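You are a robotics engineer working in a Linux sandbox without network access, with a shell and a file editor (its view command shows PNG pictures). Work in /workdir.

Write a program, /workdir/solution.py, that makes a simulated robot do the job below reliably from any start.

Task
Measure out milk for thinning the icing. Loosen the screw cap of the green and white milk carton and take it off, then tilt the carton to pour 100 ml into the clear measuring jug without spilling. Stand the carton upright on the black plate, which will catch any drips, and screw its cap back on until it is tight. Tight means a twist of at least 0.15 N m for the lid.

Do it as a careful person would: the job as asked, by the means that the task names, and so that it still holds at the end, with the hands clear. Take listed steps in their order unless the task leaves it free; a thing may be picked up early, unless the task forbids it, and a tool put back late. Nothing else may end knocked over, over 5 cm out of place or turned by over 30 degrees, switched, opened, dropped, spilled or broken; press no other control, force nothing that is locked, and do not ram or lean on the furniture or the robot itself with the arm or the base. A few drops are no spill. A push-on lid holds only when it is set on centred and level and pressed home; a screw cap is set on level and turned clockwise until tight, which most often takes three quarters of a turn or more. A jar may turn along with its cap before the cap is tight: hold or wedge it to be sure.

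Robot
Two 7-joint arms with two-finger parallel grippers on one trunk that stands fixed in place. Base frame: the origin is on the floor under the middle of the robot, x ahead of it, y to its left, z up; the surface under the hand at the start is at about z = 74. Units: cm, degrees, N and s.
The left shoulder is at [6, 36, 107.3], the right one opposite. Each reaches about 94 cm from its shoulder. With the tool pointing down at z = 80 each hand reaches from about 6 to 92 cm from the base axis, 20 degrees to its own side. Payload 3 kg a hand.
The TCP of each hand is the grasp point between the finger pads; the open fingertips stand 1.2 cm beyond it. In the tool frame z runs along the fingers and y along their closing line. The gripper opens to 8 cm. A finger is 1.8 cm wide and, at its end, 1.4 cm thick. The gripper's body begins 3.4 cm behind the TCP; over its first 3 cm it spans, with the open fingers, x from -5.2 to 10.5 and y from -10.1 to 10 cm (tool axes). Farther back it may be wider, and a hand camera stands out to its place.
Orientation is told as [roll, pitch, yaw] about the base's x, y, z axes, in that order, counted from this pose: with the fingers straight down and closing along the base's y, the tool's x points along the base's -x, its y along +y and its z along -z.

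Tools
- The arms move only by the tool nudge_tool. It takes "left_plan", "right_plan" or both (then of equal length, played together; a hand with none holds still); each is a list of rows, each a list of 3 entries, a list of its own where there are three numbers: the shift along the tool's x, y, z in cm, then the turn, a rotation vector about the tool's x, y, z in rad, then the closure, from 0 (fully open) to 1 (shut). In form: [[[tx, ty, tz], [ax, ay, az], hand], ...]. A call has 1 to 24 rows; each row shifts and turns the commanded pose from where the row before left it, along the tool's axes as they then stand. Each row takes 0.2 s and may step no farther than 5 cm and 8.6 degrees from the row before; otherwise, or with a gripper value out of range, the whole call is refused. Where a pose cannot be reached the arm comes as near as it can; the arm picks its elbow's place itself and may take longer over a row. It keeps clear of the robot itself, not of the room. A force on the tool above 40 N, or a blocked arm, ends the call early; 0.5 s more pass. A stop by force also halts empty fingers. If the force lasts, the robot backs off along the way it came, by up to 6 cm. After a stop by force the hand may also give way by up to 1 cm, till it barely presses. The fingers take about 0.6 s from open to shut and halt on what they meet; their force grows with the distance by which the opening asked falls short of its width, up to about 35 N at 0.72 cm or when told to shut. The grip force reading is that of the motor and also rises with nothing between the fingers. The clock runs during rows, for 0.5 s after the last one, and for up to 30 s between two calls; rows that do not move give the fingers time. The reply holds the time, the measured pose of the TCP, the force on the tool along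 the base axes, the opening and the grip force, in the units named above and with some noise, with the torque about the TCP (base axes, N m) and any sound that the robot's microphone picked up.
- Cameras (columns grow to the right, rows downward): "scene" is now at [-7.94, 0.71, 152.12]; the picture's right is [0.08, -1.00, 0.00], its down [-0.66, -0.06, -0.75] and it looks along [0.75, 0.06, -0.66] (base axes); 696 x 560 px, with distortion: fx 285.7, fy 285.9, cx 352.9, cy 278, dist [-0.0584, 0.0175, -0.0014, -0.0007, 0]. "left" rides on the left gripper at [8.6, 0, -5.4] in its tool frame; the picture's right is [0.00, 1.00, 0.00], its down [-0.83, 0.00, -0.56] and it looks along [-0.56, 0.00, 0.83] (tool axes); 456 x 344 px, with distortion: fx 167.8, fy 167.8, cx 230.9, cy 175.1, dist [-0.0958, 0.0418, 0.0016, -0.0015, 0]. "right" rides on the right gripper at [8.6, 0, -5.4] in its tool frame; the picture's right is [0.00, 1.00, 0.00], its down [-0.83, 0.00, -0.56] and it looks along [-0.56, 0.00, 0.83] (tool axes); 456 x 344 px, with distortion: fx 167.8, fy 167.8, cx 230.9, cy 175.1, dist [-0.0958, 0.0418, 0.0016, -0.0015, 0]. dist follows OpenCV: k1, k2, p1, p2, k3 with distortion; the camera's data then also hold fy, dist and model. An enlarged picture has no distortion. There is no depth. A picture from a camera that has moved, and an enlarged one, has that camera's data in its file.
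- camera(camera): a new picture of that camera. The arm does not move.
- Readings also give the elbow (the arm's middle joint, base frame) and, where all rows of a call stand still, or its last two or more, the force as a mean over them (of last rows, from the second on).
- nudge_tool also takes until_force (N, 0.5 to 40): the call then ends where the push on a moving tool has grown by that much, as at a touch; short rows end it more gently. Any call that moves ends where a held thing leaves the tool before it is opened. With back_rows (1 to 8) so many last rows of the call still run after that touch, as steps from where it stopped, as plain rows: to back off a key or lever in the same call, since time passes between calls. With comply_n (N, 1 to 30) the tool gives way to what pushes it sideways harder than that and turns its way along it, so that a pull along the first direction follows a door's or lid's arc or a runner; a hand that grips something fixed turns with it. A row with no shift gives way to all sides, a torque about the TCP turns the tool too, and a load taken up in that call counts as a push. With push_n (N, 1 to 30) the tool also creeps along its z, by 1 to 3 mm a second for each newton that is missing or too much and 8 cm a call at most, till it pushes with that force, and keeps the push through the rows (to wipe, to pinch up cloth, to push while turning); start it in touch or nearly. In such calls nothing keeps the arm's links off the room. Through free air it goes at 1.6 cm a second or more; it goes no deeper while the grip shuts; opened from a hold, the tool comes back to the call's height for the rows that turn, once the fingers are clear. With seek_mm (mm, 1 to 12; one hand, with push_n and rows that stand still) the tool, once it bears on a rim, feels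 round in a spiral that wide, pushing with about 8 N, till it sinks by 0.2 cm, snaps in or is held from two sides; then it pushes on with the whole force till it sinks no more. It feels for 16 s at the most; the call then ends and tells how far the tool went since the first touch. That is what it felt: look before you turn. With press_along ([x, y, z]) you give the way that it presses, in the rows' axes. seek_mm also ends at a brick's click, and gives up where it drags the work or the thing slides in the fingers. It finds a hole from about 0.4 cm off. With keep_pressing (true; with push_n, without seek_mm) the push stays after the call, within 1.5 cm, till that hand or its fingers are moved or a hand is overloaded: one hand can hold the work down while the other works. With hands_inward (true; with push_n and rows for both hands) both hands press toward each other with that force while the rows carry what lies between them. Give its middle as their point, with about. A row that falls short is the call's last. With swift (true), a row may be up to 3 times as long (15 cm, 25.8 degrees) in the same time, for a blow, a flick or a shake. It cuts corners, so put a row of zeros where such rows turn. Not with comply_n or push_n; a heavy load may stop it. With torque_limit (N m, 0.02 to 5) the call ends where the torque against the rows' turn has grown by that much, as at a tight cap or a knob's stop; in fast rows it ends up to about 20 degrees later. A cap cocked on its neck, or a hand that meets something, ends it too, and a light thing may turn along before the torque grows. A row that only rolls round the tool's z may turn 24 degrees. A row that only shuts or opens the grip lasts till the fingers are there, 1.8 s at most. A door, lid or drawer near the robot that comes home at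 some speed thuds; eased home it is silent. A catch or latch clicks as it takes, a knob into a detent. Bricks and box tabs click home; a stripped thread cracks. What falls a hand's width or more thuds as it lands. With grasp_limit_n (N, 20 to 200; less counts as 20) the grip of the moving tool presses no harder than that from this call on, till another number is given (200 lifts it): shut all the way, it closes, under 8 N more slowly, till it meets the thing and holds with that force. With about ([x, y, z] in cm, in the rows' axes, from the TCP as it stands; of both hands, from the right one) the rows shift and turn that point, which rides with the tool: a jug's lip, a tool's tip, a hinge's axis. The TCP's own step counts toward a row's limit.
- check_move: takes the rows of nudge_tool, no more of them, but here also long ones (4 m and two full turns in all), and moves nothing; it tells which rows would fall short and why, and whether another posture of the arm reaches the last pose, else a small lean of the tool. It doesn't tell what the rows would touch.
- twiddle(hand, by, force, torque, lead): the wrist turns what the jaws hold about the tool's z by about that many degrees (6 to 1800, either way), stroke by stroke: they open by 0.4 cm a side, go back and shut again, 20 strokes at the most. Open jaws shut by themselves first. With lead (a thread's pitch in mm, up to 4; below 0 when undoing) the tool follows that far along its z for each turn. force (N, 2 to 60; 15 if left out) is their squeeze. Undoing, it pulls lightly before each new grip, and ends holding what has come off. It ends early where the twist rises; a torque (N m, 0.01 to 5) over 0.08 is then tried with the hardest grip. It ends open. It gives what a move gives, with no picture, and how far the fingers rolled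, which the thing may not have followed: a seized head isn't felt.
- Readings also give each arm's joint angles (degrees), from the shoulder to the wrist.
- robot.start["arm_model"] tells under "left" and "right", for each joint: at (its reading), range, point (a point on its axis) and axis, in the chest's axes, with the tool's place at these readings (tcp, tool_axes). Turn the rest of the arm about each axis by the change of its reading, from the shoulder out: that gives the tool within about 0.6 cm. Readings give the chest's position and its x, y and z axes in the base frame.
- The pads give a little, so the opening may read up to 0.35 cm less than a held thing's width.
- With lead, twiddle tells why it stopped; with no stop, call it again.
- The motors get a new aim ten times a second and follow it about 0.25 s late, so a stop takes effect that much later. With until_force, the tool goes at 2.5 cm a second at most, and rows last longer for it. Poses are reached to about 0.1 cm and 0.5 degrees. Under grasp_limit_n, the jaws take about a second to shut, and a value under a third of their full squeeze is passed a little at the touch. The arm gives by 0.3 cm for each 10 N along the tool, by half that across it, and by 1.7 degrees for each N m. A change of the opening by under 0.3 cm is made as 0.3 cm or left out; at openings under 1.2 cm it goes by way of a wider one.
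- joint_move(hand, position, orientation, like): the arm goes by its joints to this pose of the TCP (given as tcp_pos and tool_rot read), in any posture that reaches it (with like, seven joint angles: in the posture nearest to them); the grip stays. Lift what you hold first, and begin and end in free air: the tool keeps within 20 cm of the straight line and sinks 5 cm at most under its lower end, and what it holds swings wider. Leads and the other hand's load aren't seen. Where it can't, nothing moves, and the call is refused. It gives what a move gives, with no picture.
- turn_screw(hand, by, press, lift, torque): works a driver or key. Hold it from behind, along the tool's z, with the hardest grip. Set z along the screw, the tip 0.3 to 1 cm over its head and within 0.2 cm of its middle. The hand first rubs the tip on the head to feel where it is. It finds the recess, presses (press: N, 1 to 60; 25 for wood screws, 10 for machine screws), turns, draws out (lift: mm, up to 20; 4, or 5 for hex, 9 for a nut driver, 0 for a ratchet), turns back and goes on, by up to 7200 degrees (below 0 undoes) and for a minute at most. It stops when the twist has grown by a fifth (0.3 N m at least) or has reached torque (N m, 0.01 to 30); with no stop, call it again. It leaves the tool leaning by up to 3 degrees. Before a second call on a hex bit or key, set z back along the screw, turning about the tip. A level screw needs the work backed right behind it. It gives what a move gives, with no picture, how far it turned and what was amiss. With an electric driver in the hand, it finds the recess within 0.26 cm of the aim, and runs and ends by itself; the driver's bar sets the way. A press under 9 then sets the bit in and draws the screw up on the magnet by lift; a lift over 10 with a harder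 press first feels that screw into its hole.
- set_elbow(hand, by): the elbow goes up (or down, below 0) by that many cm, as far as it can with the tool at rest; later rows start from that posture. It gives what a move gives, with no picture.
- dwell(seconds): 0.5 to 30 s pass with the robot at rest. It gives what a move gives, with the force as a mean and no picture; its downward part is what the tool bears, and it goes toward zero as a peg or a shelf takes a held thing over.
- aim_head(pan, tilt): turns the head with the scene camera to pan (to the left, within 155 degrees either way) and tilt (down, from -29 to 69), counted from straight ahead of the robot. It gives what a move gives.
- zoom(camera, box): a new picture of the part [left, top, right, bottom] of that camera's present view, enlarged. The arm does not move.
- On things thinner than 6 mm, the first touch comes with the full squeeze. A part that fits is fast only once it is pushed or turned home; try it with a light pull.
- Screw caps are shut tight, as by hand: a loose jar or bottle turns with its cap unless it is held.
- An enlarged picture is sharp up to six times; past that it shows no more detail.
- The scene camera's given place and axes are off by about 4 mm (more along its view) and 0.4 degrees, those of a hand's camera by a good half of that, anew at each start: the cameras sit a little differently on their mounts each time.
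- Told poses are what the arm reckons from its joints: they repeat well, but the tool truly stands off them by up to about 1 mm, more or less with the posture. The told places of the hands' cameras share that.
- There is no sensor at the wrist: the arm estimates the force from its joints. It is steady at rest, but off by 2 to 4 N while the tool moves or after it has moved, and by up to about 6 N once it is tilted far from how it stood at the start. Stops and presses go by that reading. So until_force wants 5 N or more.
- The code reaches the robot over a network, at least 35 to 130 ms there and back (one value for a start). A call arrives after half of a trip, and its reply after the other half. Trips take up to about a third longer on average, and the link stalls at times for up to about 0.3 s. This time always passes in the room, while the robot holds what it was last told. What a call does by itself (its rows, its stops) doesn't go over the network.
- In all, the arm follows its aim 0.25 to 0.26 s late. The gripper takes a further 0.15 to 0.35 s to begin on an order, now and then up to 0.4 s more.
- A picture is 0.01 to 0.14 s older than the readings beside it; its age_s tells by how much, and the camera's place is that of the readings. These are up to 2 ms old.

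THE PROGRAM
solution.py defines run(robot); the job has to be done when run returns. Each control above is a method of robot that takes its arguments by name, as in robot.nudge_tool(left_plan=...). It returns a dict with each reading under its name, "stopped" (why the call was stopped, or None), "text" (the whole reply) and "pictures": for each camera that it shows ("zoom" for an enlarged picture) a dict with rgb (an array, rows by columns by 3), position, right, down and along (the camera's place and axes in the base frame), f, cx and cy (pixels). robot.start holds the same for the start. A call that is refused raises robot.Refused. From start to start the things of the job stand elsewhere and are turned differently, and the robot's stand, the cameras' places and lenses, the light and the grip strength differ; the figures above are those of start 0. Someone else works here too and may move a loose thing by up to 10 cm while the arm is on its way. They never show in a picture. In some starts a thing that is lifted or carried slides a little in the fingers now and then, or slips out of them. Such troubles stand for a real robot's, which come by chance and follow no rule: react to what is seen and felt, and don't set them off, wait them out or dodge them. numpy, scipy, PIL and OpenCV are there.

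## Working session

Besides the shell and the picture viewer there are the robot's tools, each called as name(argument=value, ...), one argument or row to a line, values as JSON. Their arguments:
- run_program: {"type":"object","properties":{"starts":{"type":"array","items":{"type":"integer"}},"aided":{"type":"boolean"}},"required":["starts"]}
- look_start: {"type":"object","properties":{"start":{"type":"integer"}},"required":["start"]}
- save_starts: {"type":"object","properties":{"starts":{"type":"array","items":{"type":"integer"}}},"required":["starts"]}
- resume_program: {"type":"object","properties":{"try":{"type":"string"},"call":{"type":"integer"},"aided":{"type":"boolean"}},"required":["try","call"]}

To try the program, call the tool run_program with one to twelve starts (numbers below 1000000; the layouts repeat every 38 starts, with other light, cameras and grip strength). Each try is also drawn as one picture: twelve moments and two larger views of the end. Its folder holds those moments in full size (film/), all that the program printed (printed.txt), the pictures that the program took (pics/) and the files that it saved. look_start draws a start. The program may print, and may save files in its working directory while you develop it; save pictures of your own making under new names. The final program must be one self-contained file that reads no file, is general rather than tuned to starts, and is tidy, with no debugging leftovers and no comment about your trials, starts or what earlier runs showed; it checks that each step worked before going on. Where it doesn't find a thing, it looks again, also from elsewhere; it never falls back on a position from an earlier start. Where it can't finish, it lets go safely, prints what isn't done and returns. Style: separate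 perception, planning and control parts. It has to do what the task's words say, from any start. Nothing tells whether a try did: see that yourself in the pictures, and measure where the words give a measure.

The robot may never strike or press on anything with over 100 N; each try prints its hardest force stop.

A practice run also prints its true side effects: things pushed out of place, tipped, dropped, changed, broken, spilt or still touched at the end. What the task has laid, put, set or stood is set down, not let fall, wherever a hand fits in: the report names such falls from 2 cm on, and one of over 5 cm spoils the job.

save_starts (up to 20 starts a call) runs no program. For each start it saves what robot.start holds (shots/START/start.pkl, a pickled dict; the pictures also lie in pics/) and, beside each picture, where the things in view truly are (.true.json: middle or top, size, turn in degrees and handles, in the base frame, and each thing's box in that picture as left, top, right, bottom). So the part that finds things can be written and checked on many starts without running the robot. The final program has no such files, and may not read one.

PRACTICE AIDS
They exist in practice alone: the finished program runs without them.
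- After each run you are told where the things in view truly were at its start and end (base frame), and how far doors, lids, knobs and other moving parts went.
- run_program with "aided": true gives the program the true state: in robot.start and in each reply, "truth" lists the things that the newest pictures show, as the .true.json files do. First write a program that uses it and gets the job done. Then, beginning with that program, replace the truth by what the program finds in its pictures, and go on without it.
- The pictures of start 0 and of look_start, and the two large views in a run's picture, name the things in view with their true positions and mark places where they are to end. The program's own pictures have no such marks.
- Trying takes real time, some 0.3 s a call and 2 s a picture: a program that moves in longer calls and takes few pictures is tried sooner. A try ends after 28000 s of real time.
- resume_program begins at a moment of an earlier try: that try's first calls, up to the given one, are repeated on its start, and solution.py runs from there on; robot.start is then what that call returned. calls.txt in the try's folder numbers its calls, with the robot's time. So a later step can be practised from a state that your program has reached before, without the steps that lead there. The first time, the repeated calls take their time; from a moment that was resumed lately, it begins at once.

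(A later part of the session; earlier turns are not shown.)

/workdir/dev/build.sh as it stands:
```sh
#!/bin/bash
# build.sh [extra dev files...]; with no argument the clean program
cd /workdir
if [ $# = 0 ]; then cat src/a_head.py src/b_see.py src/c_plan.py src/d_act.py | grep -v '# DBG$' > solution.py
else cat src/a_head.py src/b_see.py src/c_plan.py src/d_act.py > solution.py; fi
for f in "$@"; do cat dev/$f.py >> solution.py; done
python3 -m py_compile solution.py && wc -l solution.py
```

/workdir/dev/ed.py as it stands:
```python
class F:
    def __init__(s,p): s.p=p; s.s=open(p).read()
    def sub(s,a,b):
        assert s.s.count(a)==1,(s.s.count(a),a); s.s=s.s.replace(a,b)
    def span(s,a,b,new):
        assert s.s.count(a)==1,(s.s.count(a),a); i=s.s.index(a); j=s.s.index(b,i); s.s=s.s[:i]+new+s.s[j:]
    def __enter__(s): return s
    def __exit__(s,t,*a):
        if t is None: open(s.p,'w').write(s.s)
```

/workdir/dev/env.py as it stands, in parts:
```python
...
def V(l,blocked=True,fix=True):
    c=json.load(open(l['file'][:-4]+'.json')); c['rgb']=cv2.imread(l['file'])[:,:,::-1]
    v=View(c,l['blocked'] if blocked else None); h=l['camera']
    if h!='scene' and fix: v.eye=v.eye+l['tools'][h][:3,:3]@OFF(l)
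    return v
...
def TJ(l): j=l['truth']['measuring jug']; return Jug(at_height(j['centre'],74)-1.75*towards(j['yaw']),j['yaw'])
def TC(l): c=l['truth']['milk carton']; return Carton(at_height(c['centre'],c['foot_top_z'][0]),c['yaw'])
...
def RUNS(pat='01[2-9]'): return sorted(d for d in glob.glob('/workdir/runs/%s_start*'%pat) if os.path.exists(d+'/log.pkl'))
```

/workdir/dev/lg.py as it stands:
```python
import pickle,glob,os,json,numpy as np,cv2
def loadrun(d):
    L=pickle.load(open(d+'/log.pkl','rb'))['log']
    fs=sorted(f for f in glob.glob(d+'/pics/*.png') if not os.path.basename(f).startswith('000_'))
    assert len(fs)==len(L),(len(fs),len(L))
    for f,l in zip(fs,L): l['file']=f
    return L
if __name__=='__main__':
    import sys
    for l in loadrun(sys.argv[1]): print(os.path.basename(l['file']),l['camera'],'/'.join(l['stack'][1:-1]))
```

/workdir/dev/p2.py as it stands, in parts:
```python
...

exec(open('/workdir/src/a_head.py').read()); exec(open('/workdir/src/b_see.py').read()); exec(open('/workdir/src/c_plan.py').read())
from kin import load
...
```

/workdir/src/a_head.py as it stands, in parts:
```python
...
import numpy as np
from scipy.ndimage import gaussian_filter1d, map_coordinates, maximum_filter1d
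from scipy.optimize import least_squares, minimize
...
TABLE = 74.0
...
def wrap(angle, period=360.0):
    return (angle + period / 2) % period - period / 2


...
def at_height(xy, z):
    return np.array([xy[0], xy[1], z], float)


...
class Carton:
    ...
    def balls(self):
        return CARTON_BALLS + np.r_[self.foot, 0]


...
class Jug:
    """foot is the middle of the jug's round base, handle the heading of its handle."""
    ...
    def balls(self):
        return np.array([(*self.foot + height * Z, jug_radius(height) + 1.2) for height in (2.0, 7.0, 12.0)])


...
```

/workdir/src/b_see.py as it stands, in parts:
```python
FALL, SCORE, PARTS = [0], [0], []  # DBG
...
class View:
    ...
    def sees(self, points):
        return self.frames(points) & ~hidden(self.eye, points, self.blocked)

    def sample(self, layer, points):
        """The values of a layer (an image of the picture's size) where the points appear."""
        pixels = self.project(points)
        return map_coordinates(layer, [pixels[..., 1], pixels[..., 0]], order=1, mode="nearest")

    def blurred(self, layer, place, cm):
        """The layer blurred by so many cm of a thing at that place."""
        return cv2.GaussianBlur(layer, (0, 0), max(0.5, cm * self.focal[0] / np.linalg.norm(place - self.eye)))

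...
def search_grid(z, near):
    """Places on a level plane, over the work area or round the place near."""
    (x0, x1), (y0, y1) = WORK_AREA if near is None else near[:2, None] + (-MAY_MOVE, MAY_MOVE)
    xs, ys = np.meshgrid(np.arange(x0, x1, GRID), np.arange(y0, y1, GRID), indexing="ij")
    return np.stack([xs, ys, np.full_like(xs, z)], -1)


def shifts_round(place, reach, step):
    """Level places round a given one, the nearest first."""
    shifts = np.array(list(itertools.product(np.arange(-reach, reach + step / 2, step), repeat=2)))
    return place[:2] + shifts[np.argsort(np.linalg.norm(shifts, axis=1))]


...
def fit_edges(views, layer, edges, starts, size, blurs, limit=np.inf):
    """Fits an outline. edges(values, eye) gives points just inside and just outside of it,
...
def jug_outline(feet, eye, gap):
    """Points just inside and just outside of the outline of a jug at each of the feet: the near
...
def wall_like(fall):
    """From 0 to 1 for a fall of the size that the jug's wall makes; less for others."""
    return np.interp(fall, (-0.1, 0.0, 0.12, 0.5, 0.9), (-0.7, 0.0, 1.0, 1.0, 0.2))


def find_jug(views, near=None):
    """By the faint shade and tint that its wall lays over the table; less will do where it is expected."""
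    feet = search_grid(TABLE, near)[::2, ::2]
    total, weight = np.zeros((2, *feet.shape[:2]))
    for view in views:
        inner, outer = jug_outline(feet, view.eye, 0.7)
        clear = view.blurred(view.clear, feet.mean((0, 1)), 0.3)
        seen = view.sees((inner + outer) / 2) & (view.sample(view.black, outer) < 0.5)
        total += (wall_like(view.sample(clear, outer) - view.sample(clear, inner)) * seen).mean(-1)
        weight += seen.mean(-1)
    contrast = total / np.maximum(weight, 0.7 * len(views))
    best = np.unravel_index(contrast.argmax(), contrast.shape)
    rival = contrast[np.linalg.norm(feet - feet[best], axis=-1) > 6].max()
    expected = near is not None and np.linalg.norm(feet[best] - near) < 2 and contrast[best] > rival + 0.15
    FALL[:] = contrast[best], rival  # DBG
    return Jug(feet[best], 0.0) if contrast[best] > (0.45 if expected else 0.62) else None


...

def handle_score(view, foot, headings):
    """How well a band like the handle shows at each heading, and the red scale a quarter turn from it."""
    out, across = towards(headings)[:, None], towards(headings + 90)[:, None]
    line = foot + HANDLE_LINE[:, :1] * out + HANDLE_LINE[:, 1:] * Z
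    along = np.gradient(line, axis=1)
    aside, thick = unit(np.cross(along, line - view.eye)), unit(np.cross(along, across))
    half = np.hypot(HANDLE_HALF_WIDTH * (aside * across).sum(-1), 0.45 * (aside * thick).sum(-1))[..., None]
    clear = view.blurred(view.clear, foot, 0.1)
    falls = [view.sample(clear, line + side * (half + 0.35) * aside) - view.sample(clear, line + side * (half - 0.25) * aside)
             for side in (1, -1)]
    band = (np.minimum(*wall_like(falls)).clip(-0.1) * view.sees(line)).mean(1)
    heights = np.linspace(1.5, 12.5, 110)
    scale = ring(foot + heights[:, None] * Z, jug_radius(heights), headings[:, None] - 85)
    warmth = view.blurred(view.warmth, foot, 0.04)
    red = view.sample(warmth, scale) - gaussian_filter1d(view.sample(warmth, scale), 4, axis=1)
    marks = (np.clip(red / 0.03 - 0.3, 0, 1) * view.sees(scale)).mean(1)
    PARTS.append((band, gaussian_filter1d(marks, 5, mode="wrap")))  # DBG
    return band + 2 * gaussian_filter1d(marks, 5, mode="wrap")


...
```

```bash
cd /workdir/dev; cat > e.py <<'EOF'
from ed import F
with F('/workdir/src/a_head.py') as f:
    f.sub("from scipy.ndimage import gaussian_filter1d, map_coordinates, maximum_filter1d","from scipy.ndimage import gaussian_filter1d, map_coordinates, maximum_filter")
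with F('/workdir/src/b_see.py') as f:
    f.span("def find_jug(views","def handle_score(",'''def jug_likeness(view, feet):
    """How well the faint shade and tint that the jug's wall lays over the table show at each of the feet."""
    inner, outer = jug_outline(feet, view.eye, 0.7)
    clear = view.blurred(view.clear, feet.mean((0, 1)), 0.3)
    seen = view.sees((inner + outer) / 2) & (view.sample(view.black, outer) < 0.5)
    return (wall_like(view.sample(clear, outer) - view.sample(clear, inner)) * seen).mean(-1) / np.maximum(seen.mean(-1), 0.7)


def find_jug(views, near=None):
    """Of several views two must show it, give or take their cameras' errors. Less will do where it is expected."""
    feet = search_grid(TABLE, near)[::2, ::2]
    shown = np.array([jug_likeness(view, feet) for view in views])
    if len(views) == 1:
        likeness, least = shown[0], 0.62
    else:
        likeness, least = 0.8 * np.sort(maximum_filter(shown, (1, 3, 3)), 0)[-2:].mean(0) + 0.2 * shown.mean(0), 0.7
    best = np.unravel_index(likeness.argmax(), likeness.shape)
    rival = likeness[np.linalg.norm(feet - feet[best], axis=-1) > 6].max()
    expected = near is not None and np.linalg.norm(feet[best] - near) < 2 and likeness[best] > rival + 0.15
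    FALL[:] = likeness[best], rival  # DBG
    return Jug(feet[best], 0.0) if likeness[best] > (0.45 if expected else least) else None


def fit_jug(views, guess):
    """Each view is fitted by itself, since each camera is off in its own way; near and clear ones count most."""
    def edges(values, eye, gap):
        return jug_outline(at_height(values, TABLE), eye, gap)

    starts = shifts_round(guess.foot, 1.5, 0.5)
    fits = [fit_edges([view], lambda view: -view.clear, edges, starts, (1, 1), (0.5, 0.22), 0.2) for view in views]
    feet = np.array([at_height(values, TABLE) for values, _, _ in fits])
    weights = np.array([max(fall - 0.06, 0) * (seen > 0.5) * seen / np.sum((view.eye - guess.foot) ** 2)
                        for view, (_, fall, seen) in zip(views, fits)])
    if not weights.any():
        return None
    weights *= np.linalg.norm(feet - feet[weights.argmax()], axis=1) < 1.8
    foot, headings = np.average(feet, 0, weights), np.arange(0.0, 360.0, 2.0)
    shown = np.array([handle_score(view, own if weight else foot, headings) for view, own, weight in zip(views, feet, weights)])
    score = (maximum_filter(shown, (1, 5), mode="wrap") + shown / 4).sum(0)
    SCORE[0] = score  # DBG
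    return Jug(foot, float(wrap(headings[score.argmax()])))


''')
EOF
python3 e.py; grep -n "maximum_filter1d" ../src/*; cat > q44.py <<'EOF'
from env import *
from multiprocessing import Pool
cv2.setNumThreads(1)
def one(d):
    try: L=loadrun(d)
    except Exception: return []
    out=[]
    S=[l for l in L if [s for s in l['stack'] if s not in('g','close_up','call','picture','<listcomp>')][-1]=='survey']
    for i in range(len(S)-6):
        if not(S[i]['camera']=='scene' and S[i]['kind']=='camera' and S[i+4]['kind']=='zoom'): continue
        ls=S[i+4:i+7]
        if 'measuring jug' not in ls[-1]['truth']: continue
        c=TC(ls[-1]); J=TJ(ls[-1])
        for mode in range(3):
            ws=[V(l) for l in S[i+1:i+4]]; vs=[V(l) for l in ls]
            for v in vs+ws: v.blocked=np.vstack([v.blocked,c.balls()])
            if mode:
                for v in (vs[mode],ws[mode]): v.rgb=np.minimum(v.rgb*290/np.percentile(v.rgb.max(2),80),254.5)
            t=time.time(); g=find_jug(ws); j=g and fit_jug(vs,g)
            out.append((mode,int(d.split('start')[1]),-1 if j is None else np.linalg.norm(j.foot-J.foot),0 if j is None else wrap(j.handle-J.handle),time.time()-t))
    return out
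runs=RUNS('0[12][0-9]'); seen={}
for d in runs: seen[d.split('start')[1]]=d
with Pool(2) as p: A=np.array(sum(p.map(one,list(seen.values()),1),[]))
for m in range(3):
    B=A[A[:,0]==m]; print(m,len(B),'none',(B[:,2]<0).sum(),'err',np.percentile(B[:,2],[50,90,98,100]),'handle',np.percentile(abs(B[:,3]),[50,90,98,100]),'t',B[:,4].mean())
    print(B[(B[:,2]<0)|(B[:,2]>1.3)|(abs(B[:,3])>10)])
EOF
time python3 q44.py
```

```text
0 108 none 0 err [0.28 0.49 0.62 0.64] handle [1.   3.   5.86 7.  ] t 1.1569179870464184
[]
1 108 none 0 err [0.27 0.48 0.6  0.64] handle [1.   3.   5.86 7.  ] t 1.099033327014358
[]
2 108 none 3 err [0.28 0.51 0.66 0.85] handle [1. 3. 5. 6.] t 1.1151962765940913
[[  2.    39.    -1.     0.     0.84]
 [  2.    13.    -1.     0.     0.79]
 [  2.   115.    -1.     0.     0.98]]
real	3m22.617s
user	6m13.411s
sys	0m23.958s
```

```bash
cd /workdir; dev/build.sh dbg
```

```text
2150 solution.py
```

run_program(
  starts=[166,173,174,175,176,177,178,179,180,181,182,183],
  aided=true,
)

```text
start 166: the program ran to its end; ended at 376 s after 246 calls; force stops 0; side effects: none; picture: runs/028_start166/film.png
truly, at the start (base frame, cm): milk carton middle [54.1, -2.2, 85.6], turned -4.0 degrees; measuring jug middle [59.5, -35.8, 81.2], turned -144.0 degrees; side plate middle [63.2, 24.4, 75.0], turned 85.0 degrees; lid middle [54.1, -2.2, 97.1], turned -4.0 degrees
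truly, at the end (base frame, cm): milk carton middle [63.4, 24.3, 86.3], turned 2.0 degrees; measuring jug middle [59.5, -35.8, 81.2], turned -144.0 degrees; side plate middle [63.2, 24.4, 75.0], turned 84.0 degrees; lid middle [63.4, 24.3, 97.7], turned -17.0 degrees; teaspoon middle [63.0, 38.5, 74.7], turned -180.0 degrees; teaspoon middle [61.2, 42.1, 74.7], turned 178.0 degrees
14.02] q [ 81  29 -24  94 -99  57 -53] F [2.0, 0.3, -0.2] M [-0.06, 0.38, 0.28] o 8.0 
 375.7 look_at_carton True Carton(foot=array([63.41, 24.34, 74.6 ]), yaw=2.28572737938978) TRUE milk [63.4, 24.3] y2 t0 z[74.6, 97.9]
 375.7 look_at_plate Plate(foot=array([63.08, 24.31, 74.  ])) same True TRUE side [63.2, 24.4] y84 t0 z[74.0, 76.0]
 375.7 stands_on_plate True
DONE
                                                                                                                                                                                                                                                                                                                                                                                                                                                                                                                                                                                                                                                                                                                                                                                                                                                                                                                                                                                                                                                                                                                                                                                                                                                                                                                                                                                                                                                                                                                                                                                                                                                                                                          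                                                                                                                                                                                                                                                                                                                                                                                                                                                                          .
END [] 100 ml at 84.8 375.7

start 173: the program ran to its end; ended at 386 s after 253 calls; force stops 0; side effects: none; picture: runs/028_start173/film.png
truly, at the start (base frame, cm): milk carton middle [50.4, -2.8, 85.6], turned -143.0 degrees; measuring jug middle [66.1, -27.8, 81.2], turned -179.0 degrees; side plate middle [54.0, 18.9, 75.0], turned 10.0 degrees; lid middle [50.4, -2.8, 97.1], turned -143.0 degrees; teaspoon middle [58.0, 33.5, 74.7], turned -180.0 degrees; teaspoon middle [56.2, 37.1, 74.7], turned 178.0 degrees; teaspoon middle [58.4, 40.7, 74.7], turned 176.0 degrees
truly, at the end (base frame, cm): milk carton middle [54.3, 19.2, 86.3], turned -85.0 degrees; measuring jug middle [66.1, -27.8, 81.2], turned -179.0 degrees; side plate middle [54.0, 18.9, 75.0], turned 10.0 degrees; lid middle [54.3, 19.2, 97.7], turned -115.0 degrees; lid middle [56.0, 55.5, 80.6], turned 90.0 degrees; teaspoon middle [56.2, 37.1, 74.7], turned 178.0 degrees; teaspoon middle [58.0, 33.5, 74.7], turned -180.0 degrees; teaspoon middle [58.4, 40.7, 74.7], turned 176.0 degrees
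54.23, 19.32, 74.6 ]), yaw=5.315872662661337) TRUE milk [54.3, 19.2] y-85 t0 z[74.6, 97.9]
    nudge_tool 386.1 left [53.95, 36.05, 117.66] q [  6 -15  -8 119   5  76 -92] F [-0.5, 0.3, 0.2] M [-0.32, -0.16, 0.11] o 8.0 
 386.1 look_at_plate Plate(foot=array([54.11, 19.17, 74.  ])) same True TRUE side [54.0, 18.9] y10 t0 z[74.0, 76.0]
 386.1 stands_on_plate True
DONE
                                                                                                                                                                                                                                                                                                                                                                                                                                                                                                                                                                                                                                                                                                                                                                                                                                                                                                                                                                                                                                                                                                                                                                                                                                                                                                                                                                                                                                                                                                                                                                                                                                                                                                                                                                                                                                                                                                                                                                                                                                                                                                              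                                                                      .
END [] 101 ml at 84.8 386.1

start 174: the program ran to its end; ended at 444 s after 270 calls; force stops 0; side effects: none; picture: runs/028_start174/film.png
truly, at the start (base frame, cm): milk carton middle [70.1, 5.7, 85.6], turned -3.0 degrees; measuring jug middle [57.5, -33.0, 81.2], turned 169.0 degrees; side plate middle [65.3, 24.4, 75.0], turned -90.0 degrees; lid middle [70.1, 5.7, 97.1], turned -3.0 degrees; teaspoon middle [63.0, 38.5, 74.7], turned -180.0 degrees; teaspoon middle [61.2, 42.1, 74.7], turned 178.0 degrees
truly, at the end (base frame, cm): milk carton middle [65.2, 24.3, 86.3], turned 2.0 degrees; measuring jug middle [57.5, -33.0, 81.2], turned 169.0 degrees; side plate middle [65.3, 24.4, 75.0], turned -91.0 degrees; lid middle [65.2, 24.3, 97.7], turned -29.0 degrees; teaspoon middle [63.0, 38.5, 74.7], turned -180.0 degrees; teaspoon middle [61.2, 42.1, 74.7], turned 178.0 degrees
 [  71   29  -14   91 -102   59  -55] F [2.5, 1.5, 1.3] M [0.22, 0.03, -0.15] o 7.96 
 443.3 look_at_carton True Carton(foot=array([65.23, 24.16, 74.6 ]), yaw=2.369835799925011) TRUE milk [65.2, 24.3] y2 t0 z[74.6, 97.9]
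 443.3 look_at_plate Plate(foot=array([64.99, 24.41, 74.  ])) same True TRUE side [65.3, 24.4] y-91 t0 z[74.0, 76.0]
 443.3 stands_on_plate True
DONE
                                                                                                                                                                                                                                                                                                                                                                                                                                                                                                                                                                                                                                                                                                                                                                                                                                                                                                                                                                                                                                                                                                                                                                                                                                                                                                                                                                                                                                                                                                                                                                                                                                                                                                                                                                                                                                                                                                                                                                                                                                                                                                                                                                                    .
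END [] 98 ml at 83.9 443.3

start 175: the program ran to its end; ended at 397 s after 262 calls; force stops 0; side effects: none; picture: runs/028_start175/film.png
truly, at the start (base frame, cm): milk carton middle [63.8, -9.2, 85.6], turned 1.0 degrees; measuring jug middle [68.1, -32.1, 81.2], turned -16.0 degrees; side plate middle [72.0, 20.2, 75.0], turned -178.0 degrees; lid middle [63.8, -9.2, 97.1], turned 1.0 degrees
truly, at the end (base frame, cm): milk carton middle [65.5, 20.8, 86.3], turned 0.0 degrees; measuring jug middle [68.1, -32.1, 81.2], turned -16.0 degrees; side plate middle [65.2, 20.7, 75.0], turned -178.0 degrees; lid middle [65.5, 20.8, 97.7], turned -15.0 degrees; teaspoon middle [68.0, 33.5, 74.7], turned -180.0 degrees; teaspoon middle [66.2, 37.1, 74.7], turned 178.0 degrees
] q [ 94  32 -44  96 -92  50 -52] F [1.0, -1.1, 1.5] M [0.09, -0.33, 0.04] o 7.95 
 396.4 look_at_carton True Carton(foot=array([65.68, 20.83, 74.6 ]), yaw=0.4639152526529886) TRUE milk [65.5, 20.8] y0 t0 z[74.6, 97.9]
 396.4 look_at_plate Plate(foot=array([65.01, 20.72, 74.  ])) same True TRUE side [65.2, 20.7] y-178 t0 z[74.0, 76.0]
 396.4 stands_on_plate True
DONE
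                                                                                                                                                                                                                                                                                                                                                                                                                                                                                                                                                                                                                                                                                                                                                                                                                                                                                                                                                                                                                                                                                                                                                                                                                                                                                                                                                                                                                                                                                                                                                                                                                                                                                                                                                                                                                                                                                                                                                                                                                                                                                                                                                                                    .
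END [] 100 ml at 84.3 396.4

start 176: the program ran to its end; ended at 426 s after 288 calls; force stops 0; side effects: none; picture: runs/028_start176/film.png
truly, at the start (base frame, cm): milk carton middle [54.4, 4.9, 85.6], turned 76.0 degrees; measuring jug middle [62.2, -28.7, 81.2], turned -5.0 degrees; side plate middle [64.0, 24.0, 75.0], turned 90.0 degrees; lid middle [54.4, 4.9, 97.1], turned 76.0 degrees; baking case of rainbow sprinkles middle [82.4, -19.7, 75.5], turned 90.0 degrees
truly, at the end (base frame, cm): milk carton middle [63.9, 24.2, 86.3], turned 92.0 degrees; measuring jug middle [62.2, -28.7, 81.2], turned -5.0 degrees; side plate middle [64.0, 24.0, 75.0], turned 90.0 degrees; lid middle [63.9, 24.2, 97.7], turned -4.0 degrees; teaspoon middle [58.0, 38.5, 74.7], turned -180.0 degrees; teaspoon middle [56.2, 42.1, 74.7], turned 178.0 degrees
73   27  -14   94 -103   60  -54] F [-0.5, 1.7, -0.5] M [-0.24, 0.11, -0.23] o 7.97 
 425.3 look_at_carton True Carton(foot=array([64.08, 24.09, 74.6 ]), yaw=2.1508341303442187) TRUE milk [63.9, 24.2] y92 t0 z[74.6, 97.9]
 425.3 look_at_plate Plate(foot=array([63.64, 24.02, 74.  ])) same True TRUE side [64.0, 24.0] y90 t0 z[74.0, 76.0]
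 425.3 stands_on_plate True
DONE
                                                                                                                                                                                                                                                                                                                                                                                                                                                                                                                                                                                                                                                                                                                                                                                                                                                                                                                                                                                                                                                                                                                                                                                                                                                                                                                                                                                                                                                                                                                                                                                                                                                                                                                                                                                                                                                                                                                                                                                                                                                                                                                                                                                    .
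END [] 98 ml at 85.6 425.3

start 177: the program ran to its end; ended at 337 s after 221 calls; force stops 0; side effects: none; picture: runs/028_start177/film.png
truly, at the start (base frame, cm): milk carton middle [70.5, 13.9, 85.6], turned 99.0 degrees; measuring jug middle [50.9, -28.8, 81.2], turned 83.0 degrees; side plate middle [52.3, 10.8, 75.0], turned 178.0 degrees; lid middle [70.5, 13.9, 97.1], turned 99.0 degrees; lid middle [56.0, 50.5, 80.6], turned 90.0 degrees; teaspoon middle [56.2, 32.1, 74.7], turned 178.0 degrees; teaspoon middle [58.0, 28.5, 74.7], turned -180.0 degrees; teaspoon middle [58.4, 35.7, 74.7], turned 176.0 degrees
truly, at the end (base frame, cm): milk carton middle [53.1, 10.8, 86.3], turned 91.0 degrees; measuring jug middle [50.9, -28.8, 81.2], turned 83.0 degrees; side plate middle [52.3, 10.8, 75.0], turned 178.0 degrees; lid middle [53.1, 10.8, 97.7], turned 110.0 degrees; teaspoon middle [58.0, 28.5, 74.7], turned -180.0 degrees; teaspoon middle [56.2, 32.1, 74.7], turned 178.0 degrees
.06, 10.84, 74.6 ]), yaw=0.9338628444998998) TRUE milk [53.1, 10.8] y91 t0 z[74.6, 97.9]
    nudge_tool 337.2 left [53.71, 16.77, 115.8] q [ 10  -8  14 114  -4  75 -74] F [-0.2, 0.7, -0.7] M [-0.08, -0.03, -0.02] o 7.99 
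 337.2 look_at_plate Plate(foot=array([52.78, 10.86, 74.  ])) same True TRUE side [52.3, 10.8] y178 t0 z[74.0, 76.0]
 337.2 stands_on_plate True
DONE
                                                                                                                                                                                                                                                                                                                                                                                                                                                                                                                                                                                                                                                                                                                                                                                                                                                                                                                                                                                                                                                                                                                                                                                                                                                                                                                                                                                                                                                                                                                                                                                                                                                                                                                                                                                                                                                                                                                                                                                                                                                                                                                                                                                    .
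END [] 98 ml at 82.6 337.2

start 178: the program ran to its end; ended at 390 s after 260 calls; force stops 0; side effects: none; picture: runs/028_start178/film.png
truly, at the start (base frame, cm): milk carton middle [52.9, 8.4, 85.6], turned 145.0 degrees; measuring jug middle [62.4, -18.2, 81.2], turned -86.0 degrees; side plate middle [69.0, 19.0, 75.0], turned 90.0 degrees; lid middle [52.9, 8.4, 97.1], turned 145.0 degrees; teaspoon middle [63.0, 33.5, 74.7], turned -180.0 degrees; teaspoon middle [61.2, 37.1, 74.7], turned 178.0 degrees; teaspoon middle [63.4, 40.7, 74.7], turned 176.0 degrees; lid middle [61.0, 55.5, 80.6], turned 90.0 degrees
truly, at the end (base frame, cm): milk carton middle [68.6, 18.9, 86.3], turned 177.0 degrees; measuring jug middle [62.4, -18.2, 81.2], turned -86.0 degrees; side plate middle [69.0, 19.0, 75.0], turned 90.0 degrees; lid middle [68.6, 18.9, 97.7], turned 144.0 degrees; teaspoon middle [63.0, 33.5, 74.7], turned -180.0 degrees; teaspoon middle [61.2, 37.1, 74.7], turned 178.0 degrees
] q [ 76  28 -24  94 -99  57 -53] F [1.3, -1.5, -1.0] M [-0.01, 0.46, -0.15] o 7.96 
 389.9 look_at_carton True Carton(foot=array([68.5 , 18.77, 74.6 ]), yaw=87.54901004075043) TRUE milk [68.6, 18.9] y177 t0 z[74.6, 97.9]
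 389.9 look_at_plate Plate(foot=array([68.46, 18.82, 74.  ])) same True TRUE side [69.0, 19.0] y90 t0 z[74.0, 76.0]
 389.9 stands_on_plate True
DONE
                                                                                                                                                                                                                                                                                                                                                                                                                                                                                                                                                                                                                                                                                                                                                                                                                                                                                                                                                                                                                                                                                                                                                                                                                                                                                                                                                                                                                                                                                                                                                                                                                                                                                                                                                                                                                                                                                                                                                                                                                                                                                                                                                                                    .
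END [] 98 ml at 85.2 389.9

start 179: the program ran to its end; ended at 376 s after 256 calls; force stops 0; side effects: none; picture: runs/028_start179/film.png
truly, at the start (base frame, cm): milk carton middle [63.2, 1.1, 85.6], turned 133.0 degrees; measuring jug middle [72.9, -24.9, 81.2], turned 17.0 degrees; side plate middle [67.5, 21.5, 75.0], turned -84.0 degrees; lid middle [63.2, 1.1, 97.1], turned 133.0 degrees; teaspoon middle [68.0, 38.5, 74.7], turned -180.0 degrees
truly, at the end (base frame, cm): milk carton middle [67.3, 21.8, 86.3], turned -180.0 degrees; measuring jug middle [72.9, -24.9, 81.2], turned 17.0 degrees; side plate middle [67.5, 21.5, 75.0], turned -84.0 degrees; lid middle [67.3, 21.8, 97.7], turned 112.0 degrees; teaspoon middle [68.0, 38.5, 74.7], turned -180.0 degrees; teaspoon middle [66.2, 42.1, 74.7], turned 178.0 degrees
  29  -19   92 -100   57  -54] F [4.5, 3.6, -3.7] M [-0.49, -0.31, -0.71] o 7.95 
 376.0 look_at_carton True Carton(foot=array([67.28, 21.81, 74.6 ]), yaw=1.0605421082532684) TRUE milk [67.3, 21.8] y-180 t0 z[74.6, 97.9]
 376.0 look_at_plate Plate(foot=array([67.  , 21.61, 74.  ])) same True TRUE side [67.5, 21.5] y-84 t0 z[74.0, 76.0]
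 376.0 stands_on_plate True
DONE
                                                                                                                                                                                                                                                                                                                                                                                                                                                                                                                                                                                                                                                                                                                                                                                                                                                                                                                                                                                                                                                                                                                                                                                                                                                                                                                                                                                                                                                                                                                                                                                                                                                                                                                                                                                                                                                                                                                                                                                                                                                                                                                                                                                    .
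END [] 98 ml at 85.9 376.0

start 180: the program ran to its end; ended at 448 s after 288 calls; force stops 0; side effects: none; picture: runs/028_start180/film.png
truly, at the start (base frame, cm): milk carton middle [51.0, -5.7, 85.6], turned 23.0 degrees; measuring jug middle [61.9, -31.1, 81.2], turned 169.0 degrees; side plate middle [58.9, 17.0, 75.0], turned -1.0 degrees; lid middle [51.0, -5.7, 97.1], turned 23.0 degrees; teaspoon middle [58.0, 33.5, 74.7], turned -180.0 degrees
truly, at the end (base frame, cm): milk carton middle [59.3, 17.5, 86.3], turned 91.0 degrees; measuring jug middle [61.9, -31.1, 81.2], turned 169.0 degrees; side plate middle [58.9, 17.0, 75.0], turned -1.0 degrees; lid middle [59.3, 17.5, 97.7], turned -54.0 degrees; teaspoon middle [58.0, 33.5, 74.7], turned -180.0 degrees; teaspoon middle [56.2, 37.1, 74.7], turned 178.0 degrees
1] q [105  20 -47 112 -99  57 -48] F [1.4, 2.2, -1.4] M [0.04, -0.08, -0.14] o 7.94 
 447.3 look_at_carton True Carton(foot=array([59.18, 17.56, 74.6 ]), yaw=1.8048346219631242) TRUE milk [59.3, 17.5] y91 t0 z[74.6, 97.9]
 447.3 look_at_plate Plate(foot=array([58.88, 16.75, 74.  ])) same True TRUE side [58.9, 17.0] y-1 t0 z[74.0, 76.0]
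 447.3 stands_on_plate True
DONE
                                                                                                                                                                                                                                                                                                                                                                                                                                                                                                                                                                                                                                                                                                                                                                                                                                                                                                                                                                                                                                                                                                                                                                                                                                                                                                                                                                                                                                                                                                                                                                                                                                                                                                                                                                                                                                                                                                                                                                                                                                                                                                                                                                                    .
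END [] 95 ml at 84.6 447.3

start 181: the program ran to its end; ended at 364 s after 242 calls; force stops 1, the hardest at 40 N; side effects: none; picture: runs/028_start181/film.png
truly, at the start (base frame, cm): milk carton middle [62.8, -5.4, 85.6], turned -177.0 degrees; measuring jug middle [64.0, -46.8, 81.2], turned -28.0 degrees; side plate middle [74.0, 19.0, 75.0], turned 90.0 degrees; lid middle [62.8, -5.4, 97.1], turned -178.0 degrees
truly, at the end (base frame, cm): milk carton middle [74.3, 18.9, 86.3], turned -169.0 degrees; measuring jug middle [64.0, -46.8, 81.2], turned -27.0 degrees; side plate middle [74.1, 19.0, 75.0], turned 90.0 degrees; lid middle [74.3, 18.9, 97.7], turned 124.0 degrees; teaspoon middle [68.0, 33.5, 74.7], turned -180.0 degrees; teaspoon middle [66.2, 37.1, 74.7], turned 178.0 degrees
 1.0, 0.1] M [-0.07, -0.03, -0.46] o 7.95 ['stops so far: 1, the hardest at 40 N']
 363.4 look_at_carton True Carton(foot=array([74.35, 18.91, 74.6 ]), yaw=11.16708159292589) TRUE milk [74.3, 18.9] y-169 t0 z[74.6, 97.9]
 363.4 look_at_plate Plate(foot=array([73.92, 18.75, 74.  ])) same True TRUE side [74.1, 19.0] y90 t0 z[74.0, 76.0]
 363.4 stands_on_plate True
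DONE
                                                                                                                                                                                                                                                                                                                                                                                                                                                                                                                                                                                                                                                                                                                                                                                                                                                                                                                                                                                                                                                                                                                                                                                                                                                                                                                                                                                                                                                                                                                                                                                                                                                                                                                                                                                                                                                                                                                                                                                                                                                                                                                                                                                    .
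END [] 106 ml at 82.0 363.4

start 182: the program ran to its end; ended at 404 s after 276 calls; force stops 0; side effects: none; picture: runs/028_start182/film.png
truly, at the start (base frame, cm): milk carton middle [55.6, -19.7, 85.6], turned -180.0 degrees; measuring jug middle [62.6, -50.8, 81.2], turned -116.0 degrees; side plate middle [60.1, 7.2, 75.0], turned -126.0 degrees; lid middle [55.6, -19.7, 97.1], turned -180.0 degrees
truly, at the end (base frame, cm): milk carton middle [60.1, 7.2, 86.3], turned 175.0 degrees; measuring jug middle [62.6, -50.8, 81.2], turned -116.0 degrees; side plate middle [60.1, 7.2, 75.0], turned -126.0 degrees; lid middle [60.1, 7.2, 97.7], turned -169.0 degrees
1] q [128  16 -74 124 -99  58 -45] F [-0.8, -1.8, 0.1] M [0.01, -0.27, -0.22] o 7.96 
 403.5 look_at_carton True Carton(foot=array([60.08,  7.16, 74.6 ]), yaw=84.2496704805503) TRUE milk [60.1, 7.2] y175 t0 z[74.6, 97.9]
 403.5 look_at_plate Plate(foot=array([59.92,  7.42, 74.  ])) same True TRUE side [60.1, 7.2] y-126 t0 z[74.0, 76.0]
 403.5 stands_on_plate True
DONE
                                                                                                                                                                                                                                                                                                                                                                                                                                                                                                                                                                                                                                                                                                                                                                                                                                                                                                                                                                                                                                                                                                                                                                                                                                                                                                                                                         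                                                                                                                                                                                                                                                                                                                                                                                                                                                                                                                                                                                                                                                                                                                                                                                                                           .
END [] 98 ml at 87.7 403.5

start 183: the program ran to its end; ended at 410 s after 294 calls; force stops 0; side effects: none; picture: runs/028_start183/film.png
truly, at the start (base frame, cm): milk carton middle [63.3, 8.5, 85.6], turned -82.0 degrees; measuring jug middle [61.9, -17.4, 81.2], turned 70.0 degrees; side plate middle [64.0, 24.0, 75.0], turned 90.0 degrees; lid middle [63.3, 8.5, 97.1], turned -82.0 degrees; teaspoon middle [58.0, 38.5, 74.7], turned -180.0 degrees; teaspoon middle [56.2, 42.1, 74.7], turned 178.0 degrees; lid middle [56.0, 60.5, 80.6], turned 90.0 degrees; teaspoon middle [58.4, 45.7, 74.7], turned 176.0 degrees
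truly, at the end (base frame, cm): milk carton middle [64.2, 23.8, 86.3], turned -88.0 degrees; measuring jug middle [61.9, -17.4, 81.2], turned 70.0 degrees; side plate middle [64.0, 24.0, 75.0], turned 90.0 degrees; lid middle [64.2, 23.8, 97.7], turned -138.0 degrees; teaspoon middle [58.0, 38.5, 74.7], turned -180.0 degrees; teaspoon middle [56.2, 42.1, 74.7], turned 178.0 degrees
 66   27   -6   94 -105   62  -54] F [-1.5, 0.8, -1.0] M [0.07, 0.36, 0.09] o 7.96 
 410.2 look_at_carton True Carton(foot=array([64.27, 23.75, 74.6 ]), yaw=2.7457077284425075) TRUE milk [64.2, 23.8] y-88 t0 z[74.6, 97.9]
 410.2 look_at_plate Plate(foot=array([63.79, 23.75, 74.  ])) same True TRUE side [64.0, 24.0] y90 t0 z[74.0, 76.0]
 410.2 stands_on_plate True
DONE
                                                                                                                                                                                                                                                                                                                                                                                                                                                                                                                                                                                                                                                                                                                                                                                                                                                                                                                                                                                                                                                                                                                                                                                                                                                                                                                                                                                                                                                                                                                                                                                                                                                                                                        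                                                                                                                                                                                                                                                                                                                                                                                                                                                                            .
END [] 98 ml at 88.4 410.2
```

```bash
cd /workdir; cp solution.py dev/sol_028.py; sed 's/  */ /g' runs/028_start181/printed.txt | grep -n -B12 -A8 "stops so far" | head -60 | cut -c1-330; echo; sed 's/  */ /g' runs/028_start181/printed.txt | grep "read \|gauge\|meter" | cut -c1-100 | tail -32 | paste - - ; echo; sed 's/  */ /g' runs/028_start180/printed.txt | grep "read \|gauge\|meter" | cut -c1-100 | tail -32 | paste - -
```

```text
171- . fit_face [74.21 18.8 74.6 ] [1.01]
172- nudge_tool 302.2 right [73.51, 18.7, 83.08] q [ 51 72 -11 60 -128 47 -28] F [4.3, -0.3, 0.4] M [-0.08, 0.01, -0.02] o 7.95 
173- nudge_tool 303.9 right [74.3, 18.84, 83.13] q [ 50 73 -11 57 -127 46 -29] F [0.3, -1.0, 2.2] M [-0.13, 0.14, -0.1] o 7.95 
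174- nudge_tool 305.5 right [74.34, 18.83, 83.12] q [ 50 73 -11 57 -127 46 -30] F [0.62, -0.28, 1.14] M [-0.08, 0.03, -0.09] o 6.86 
175- 305.5 close_in Carton(foot=array([74.41, 18.84, 74.6 ]), yaw=np.float64(10.87073531037015)) h8.5 -> True 6.86 TRUE milk [74.3, 18.9] y-169 t0 z[74.6, 97.9]
176- nudge_tool 307.8 left [74.35, 18.84, 104.21] q [ 2 30 15 81 -8 70 -75] F [-0.6, -1.4, -1.3] M [-0.04, -0.09, 0.1] o 2.6 
177- nudge_tool 311.9 left [74.37, 18.79, 104.18] q [14 30 1 80 0 70 20] F [1.6, -2.1, 0.0] M [0.1, 0.12, -0.01] o 2.6 
178- 311.9 find_neck Carton(foot=array([74.35, 18.83, 74.6 ]), yaw=np.float64(10.87073531037015)) TRUE milk [74.3, 18.8] y-169 t0 z[74.6, 97.9]; lid [74.4, 18.8] y84 t0 z[102.7, 103.8]
179- . cap_in_hand (array([-0.06, 0.02, 0.85]), np.float64(2.580286637693656)) [0.03]
180- 311.9 held_cap [-0.06 0.02 0.85] None [0.03] TRUE lid [74.4, 18.8] y84 t0 z[102.7, 103.8]
181- nudge_tool 314.1 left [74.38, 18.83, 100.35] q [14 31 1 84 0 64 20] F [2.2, -0.6, -0.6] M [0.08, 0.22, 0.0] o 2.6 
182- nudge_tool 315.1 left [74.38, 18.83, 99.64] q [14 32 1 85 -1 64 20] F [0.5, 0.3, 0.0] M [0.06, 0.07, -0.04] o 2.6 
183: nudge_tool 319.3 left [74.2, 18.95, 98.91] q [14 32 1 86 0 62 19] F [0.51, -0.23, 4.75] M [0.04, 0.18, 0.08] o 2.6 ['the left tool went since the first touch: [-0.22, 0.11, -0.44]', 'stops so far: 1, the hardest at 40 N', 'stopped in row 12 (right hand): the force on the tool passed its limit at 40 N (the readings are from 
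184: nudge_tool 320.3 left [74.3, 18.92, 99.07] q [14 32 1 86 0 63 20] F [-0.4, -0.5, -0.9] M [0.0, 0.02, 0.07] o 2.6 ['stops so far: 1, the hardest at 40 N']
185: twiddle 347.6 left [74.25, 18.93, 98.68] q [ 2 33 15 86 -9 62 -68] F [0.1, -0.79, 0.36] M [0.04, 0.02, 0.17] o 4.03 ['stops so far: 1, the hardest at 40 N', 'fingers rolled: 311.0', 'strokes: 4', 'stopped: the twist at the wrist rose to the torque asked for']
186- 347.6 screw_on the twist at the wrist rose to the torque asked for None [0.03] TRUE lid [74.3, 18.9] y124 t0 z[97.2, 98.3]
187: nudge_tool 349.1 left [74.25, 18.93, 98.68] q [ 2 33 15 86 -9 62 -68] F [0.06, -0.86, 0.36] M [0.05, 0.02, 0.16] o 8.01 ['stops so far: 1, the hardest at 40 N']
188: nudge_tool 351.5 left [74.26, 18.96, 104.29] q [ 2 30 16 82 -8 69 -68] F [1.9, -1.3, -0.4] M [0.21, 0.16, 0.0] o 8.01 ['stops so far: 1, the hardest at 40 N']
189- . neck_shown 0.3 [0.03]
190- 351.5 recap True TRUE milk [74.3, 18.9] y-169 t0 z[74.6, 97.9]; lid [74.3, 18.9] y124 t0 z[97.2, 98.3]
191: nudge_tool 353.2 left [74.24, 18.95, 113.92] q [ 3 29 16 69 -8 83 -69] F [0.5, -0.2, -0.5] M [-0.11, 0.01, 0.0] o 8.01 ['stops so far: 1, the hardest at 40 N']
192: joint_move 356.1 left [32.97, 49.96, 119.97] q [-23 -47 -3 140 -2 86 -25] F [2.3, -1.3, -0.8] M [0.07, 0.23, 0.09] o 8.01 ['stops so far: 1, the hardest at 40 N']
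193: nudge_tool 357.5 right [74.34, 18.84, 83.12] q [ 50 73 -11 56 -128 46 -29] F [3.09, 1.77, -0.64] M [0.04, 0.13, -0.35] o 7.95 ['stops so far: 1, the hardest at 40 N']
194: nudge_tool 360.9 right [64.98, 17.06, 83.21] q [ 60 58 -13 86 -129 57 -19] F [5.3, 1.9, 0.2] M [-0.01, 0.07, -0.29] o 7.95 ['stops so far: 1, the hardest at 40 N']
195: nudge_tool 363.4 right [64.91, 17.13, 113.92] q [ 60 27 -15 93 -121 42 -43] F [3.4, 1.0, 0.1] M [-0.07, -0.03, -0.46] o 7.95 ['stops so far: 1, the hardest at 40 N']
196- 363.4 look_at_carton True Carton(foot=array([74.35, 18.91, 74.6 ]), yaw=11.16708159292589) TRUE milk [74.3, 18.9] y-169 t0 z[74.6, 97.9]
197- 363.4 look_at_plate Plate(foot=array([73.92, 18.75, 74. ])) same True TRUE side [74.1, 19.0] y90 t0 z[74.0, 76.0]
198- 363.4 stands_on_plate True
199-DONE
200- .
201-END [] 106 ml at 82.0 363.4

 178.3 read 0.0 ml tilt 77.24 Fz -9.81	 180.0 read 0.0 ml tilt 77.24 Fz -9.82
 183.5 read 0.0 ml tilt 78.47 Fz -9.7	 185.2 read 0.0 ml tilt 78.47 Fz -9.69
 188.8 read 21.7 ml tilt 79.49 Fz -10.21	 190.4 read 21.7 ml tilt 79.49 Fz -10.18
 192.1 read 17.4 ml tilt 79.49 Fz -10.15	 193.7 read 14.5 ml tilt 79.49 Fz -10.1
 196.9 read 15.9 ml tilt 80.49 Fz -10.26	 198.5 read 27.5 ml tilt 80.49 Fz -10.19
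 200.2 read 33.4 ml tilt 80.49 Fz -10.16	 201.8 read 34.8 ml tilt 80.49 Fz -10.1
 203.5 read 42.1 ml tilt 80.49 Fz -10.12	 205.1 read 39.2 ml tilt 80.49 Fz -10.12
 206.8 read 43.6 ml tilt 80.49 Fz -10.1	 208.5 read 43.6 ml tilt 80.49 Fz -10.08
 211.8 read 61.2 ml tilt 81.40 Fz -10.38	 213.6 read 53.9 ml tilt 81.40 Fz -10.31
 215.2 read 73.0 ml tilt 81.40 Fz -10.24	 216.9 read 74.5 ml tilt 81.40 Fz -10.18
 218.6 read 71.6 ml tilt 81.40 Fz -10.15	 220.2 read 71.6 ml tilt 81.40 Fz -10.11
 223.2 read 87.9 ml tilt 81.81 Fz -9.82	 224.8 read 81.9 ml tilt 81.81 Fz -9.81
 226.5 read 83.4 ml tilt 81.81 Fz -9.77	 228.1 read 89.4 ml tilt 81.81 Fz -9.74
 230.9 read 81.9 ml tilt 82.00 Fz -10.08	 232.6 read 90.8 ml tilt 82.00 Fz -10.09
 234.3 read 90.8 ml tilt 82.00 Fz -10.1	 235.9 read 96.8 ml tilt 82.00 Fz -10.07
 242.2 read 105.8 ml tilt 74.00 Fz -8.75	 242.2 meter_out 105.8 ml at 82.0

 237.6 read 2.9 ml tilt 81.49 Fz -11.06	 239.3 read 4.3 ml tilt 81.49 Fz -11.02
 241.1 read 2.9 ml tilt 81.49 Fz -11.01	 242.8 read 8.7 ml tilt 81.49 Fz -11.03
 244.6 read 4.3 ml tilt 81.49 Fz -10.99	 248.1 read 15.9 ml tilt 82.50 Fz -11.0
 249.8 read 21.7 ml tilt 82.50 Fz -10.95	 251.5 read 18.8 ml tilt 82.50 Fz -10.92
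 253.2 read 14.5 ml tilt 82.50 Fz -10.9	 256.7 read 36.3 ml tilt 83.51 Fz -10.07
 258.5 read 34.8 ml tilt 83.51 Fz -10.0	 260.2 read 48.0 ml tilt 83.51 Fz -9.97
 261.9 read 48.0 ml tilt 83.51 Fz -9.93	 263.7 read 50.9 ml tilt 83.51 Fz -9.91
 265.4 read 59.7 ml tilt 83.51 Fz -9.9	 267.2 read 58.3 ml tilt 83.51 Fz -9.88
 268.9 read 59.7 ml tilt 83.51 Fz -9.86	 270.6 read 62.7 ml tilt 83.51 Fz -9.84
 273.7 read 74.5 ml tilt 84.11 Fz -10.22	 275.5 read 77.5 ml tilt 84.11 Fz -10.16
 277.2 read 76.0 ml tilt 84.11 Fz -10.13	 279.0 read 79.0 ml tilt 84.11 Fz -10.06
 280.7 read 80.4 ml tilt 84.11 Fz -10.03	 283.6 read 84.9 ml tilt 84.38 Fz -10.18
 285.4 read 95.3 ml tilt 84.38 Fz -10.13	 291.7 read 93.8 ml tilt 76.38 Fz -8.63
 297.6 read 98.3 ml tilt 84.56 Fz -8.85	 303.6 read 95.3 ml tilt 76.56 Fz -8.66
 308.3 read 95.3 ml tilt 76.56 Fz -8.64	 313.1 read 95.3 ml tilt 76.56 Fz -8.67
 317.8 read 95.3 ml tilt 76.56 Fz -8.69	 317.8 meter_out 95.3 ml at 84.6
```

```bash
cd /workdir; grep -H "stopped in row.*passed its limit" runs/0[12]*/printed.txt | sed 's/  */ /g' | cut -c1-700; sed 's/  */ /g' runs/028_start181/printed.txt | sed -n 150,171p | cut -c1-220
```

```text
runs/014_start5/printed.txt: nudge_tool 94.7 left [74.97, 30.04, 75.32] q [ -14 55 23 88 -27 43 -105] F [0.0, -0.8, 0.1] M [0.06, 0.0, 0.08] o 2.6 ['stops so far: 1, the hardest at 40 N', 'stopped in row 5 (left hand): the force on the tool passed its limit at 40 N (the readings are from after the stop); the commanded pose is now the measured one']
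runs/018_start82/printed.txt: nudge_tool 96.5 left [48.0, 26.95, 75.27] q [ -2 25 9 147 -23 10 -73] F [-0.93, 0.97, 1.58] M [0.09, 0.22, 0.0] o 4.9 ['stops so far: 1, the hardest at 40 N', 'stopped in row 2 (left hand): the force on the tool passed its limit at 40 N (the readings are from after the stop); the commanded pose is now the measured one']
runs/023_start106/printed.txt: nudge_tool 105.6 left [71.02, 23.03, 75.22] q [ -13 52 26 96 -33 40 -101] F [-1.84, 1.6, 6.15] M [-0.14, -0.02, -0.09] o 3.18 ['stops so far: 1, the hardest at 40 N', 'stopped in row 1 (left hand): the force on the tool passed its limit at 40 N (the readings are from after the stop); the commanded pose is now the measured one']
runs/025_start114/printed.txt: nudge_tool 105.3 left [48.03, 30.03, 75.27] q [ -2 24 6 148 -18 8 43] F [-0.8, -0.5, -0.2] M [0.06, 0.06, 0.04] o 0.0 ['stops so far: 1, the hardest at 40 N', 'stopped in row 9 (left hand): the force on the tool passed its limit at 40 N (the readings are from after the stop); the commanded pose is now the measured one']
runs/026_start159/printed.txt: nudge_tool 101.4 left [50.03, 26.95, 75.24] q [ -1 26 9 143 -21 12 -74] F [-0.4, 1.7, 0.8] M [-0.1, -0.1, 0.12] o 2.64 ['stops so far: 1, the hardest at 40 N', 'stopped in row 10 (left hand): the force on the tool passed its limit at 40 N (the readings are from after the stop); the commanded pose is now the measured one']
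runs/028_start181/printed.txt: nudge_tool 319.3 left [74.2, 18.95, 98.91] q [14 32 1 86 0 62 19] F [0.51, -0.23, 4.75] M [0.04, 0.18, 0.08] o 2.6 ['the left tool went since the first touch: [-0.22, 0.11, -0.44]', 'stops so far: 1, the hardest at 40 N', 'stopped in row 12 (right hand): the force on the tool passed its limit at 40 N (the readings are from after the stop); the commanded pose is now the measured one']
 nudge_tool 272.8 left [59.13, 28.87, 104.09] q [ 0 0 8 123 0 57 -60] F [1.2, -2.0, -0.7] M [0.2, 0.21, 0.01] o 2.63 
 272.8 pick_cap None None [0.05] TRUE lid [59.1, 28.8] y3 t0 z[102.8, 103.9]
 nudge_tool 274.3 left [59.08, 28.86, 114.0] q [ 0 -5 8 114 1 71 -61] F [-0.3, -0.1, -0.6] M [-0.06, 0.03, 0.1] o 2.63 
 274.3 in_the_way False
 nudge_tool 277.2 right [74.75, -14.4, 87.18] q [ 45 47 -20 104 -118 62 -20] F [3.6, -0.6, -7.9] M [-0.1, 0.2, -0.23] o 6.86 
 277.2 check_hold foot [-8.6 -0. 0. ] change 0.06 tilt 0.0 TRUE milk [74.7, -14.3] y159 t0 z[78.6, 101.9]
 nudge_tool 279.5 right [74.42, -3.41, 87.13] q [ 48 50 -16 96 -122 59 -21] F [2.6, 1.0, -7.6] M [-0.01, 0.22, -0.29] o 6.86 
 279.5 check_hold foot [-8.6 -0. 0. ] change 0.05 tilt 0.0 TRUE milk [74.4, -3.4] y169 t0 z[78.5, 101.8]
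 nudge_tool 281.8 right [74.16, 7.73, 87.19] q [ 50 56 -14 84 -125 55 -24] F [3.7, 1.8, -7.8] M [0.04, 0.25, -0.25] o 6.86 
 281.8 check_hold foot [-8.5 -0. 0. ] change 0.06 tilt 0.0 TRUE milk [74.1, 7.8] y180 t0 z[78.6, 101.9]
 nudge_tool 284.1 right [73.99, 18.72, 87.03] q [ 50 67 -11 63 -128 46 -30] F [3.8, 0.5, -9.3] M [-0.06, 0.06, -0.05] o 6.86 
 284.1 check_hold foot [-8.6 -0. 0. ] change 0.05 tilt 0.0 TRUE milk [73.9, 18.8] y-169 t0 z[78.4, 101.7]
 joint_move 286.4 left [32.95, 50.04, 119.97] q [-24 -47 -3 140 -2 86 -25] F [1.3, -0.7, -0.6] M [0.01, 0.18, 0.07] o 2.63 
 nudge_tool 290.1 left [73.37, 24.56, 115.88] q [ 2 26 13 70 -11 86 -70] F [0.6, -0.8, -1.1] M [0.01, 0.12, 0.13] o 2.6 
 290.1 look_at_plate Plate(foot=array([73.92, 18.75, 74. ])) same True TRUE side [74.0, 19.0] y90 t0 z[74.0, 76.0]
 290.1 check_hold foot [-8.5 -0. 0. ] change 0.06 tilt 0.0 TRUE milk [73.9, 18.8] y-169 t0 z[78.4, 101.8]
 nudge_tool 291.7 right [73.92, 18.72, 87.08] q [ 50 66 -11 64 -129 46 -29] F [4.0, 0.4, -8.4] M [-0.26, 0.11, -0.03] o 6.86 
 nudge_tool 294.4 right [73.97, 18.86, 83.23] q [ 50 72 -11 58 -128 47 -29] F [3.6, 0.7, -4.9] M [-0.14, 0.04, -0.1] o 6.86 ["stopped in row 8 (right hand): the force on the tool changed by as much as was asked; the comm
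 nudge_tool 296.2 right [73.98, 18.86, 83.24] q [ 50 72 -11 58 -128 47 -29] F [3.0, 0.94, -1.26] M [-0.03, 0.04, -0.24] o 7.95 
 296.2 set_down Carton(foot=array([73.92, 18.75, 74.6 ]), yaw=np.float64(10.87073531037015)) TRUE milk [74.0, 18.8] y-169 t0 z[74.6, 97.9]
 nudge_tool 298.8 right [67.95, 17.56, 83.08] q [ 56 62 -12 78 -129 54 -22] F [4.1, 2.0, -0.5] M [0.14, 0.19, -0.26] o 7.95 
 . fit_face [74.21 18.8 74.6 ] [1.01]
```

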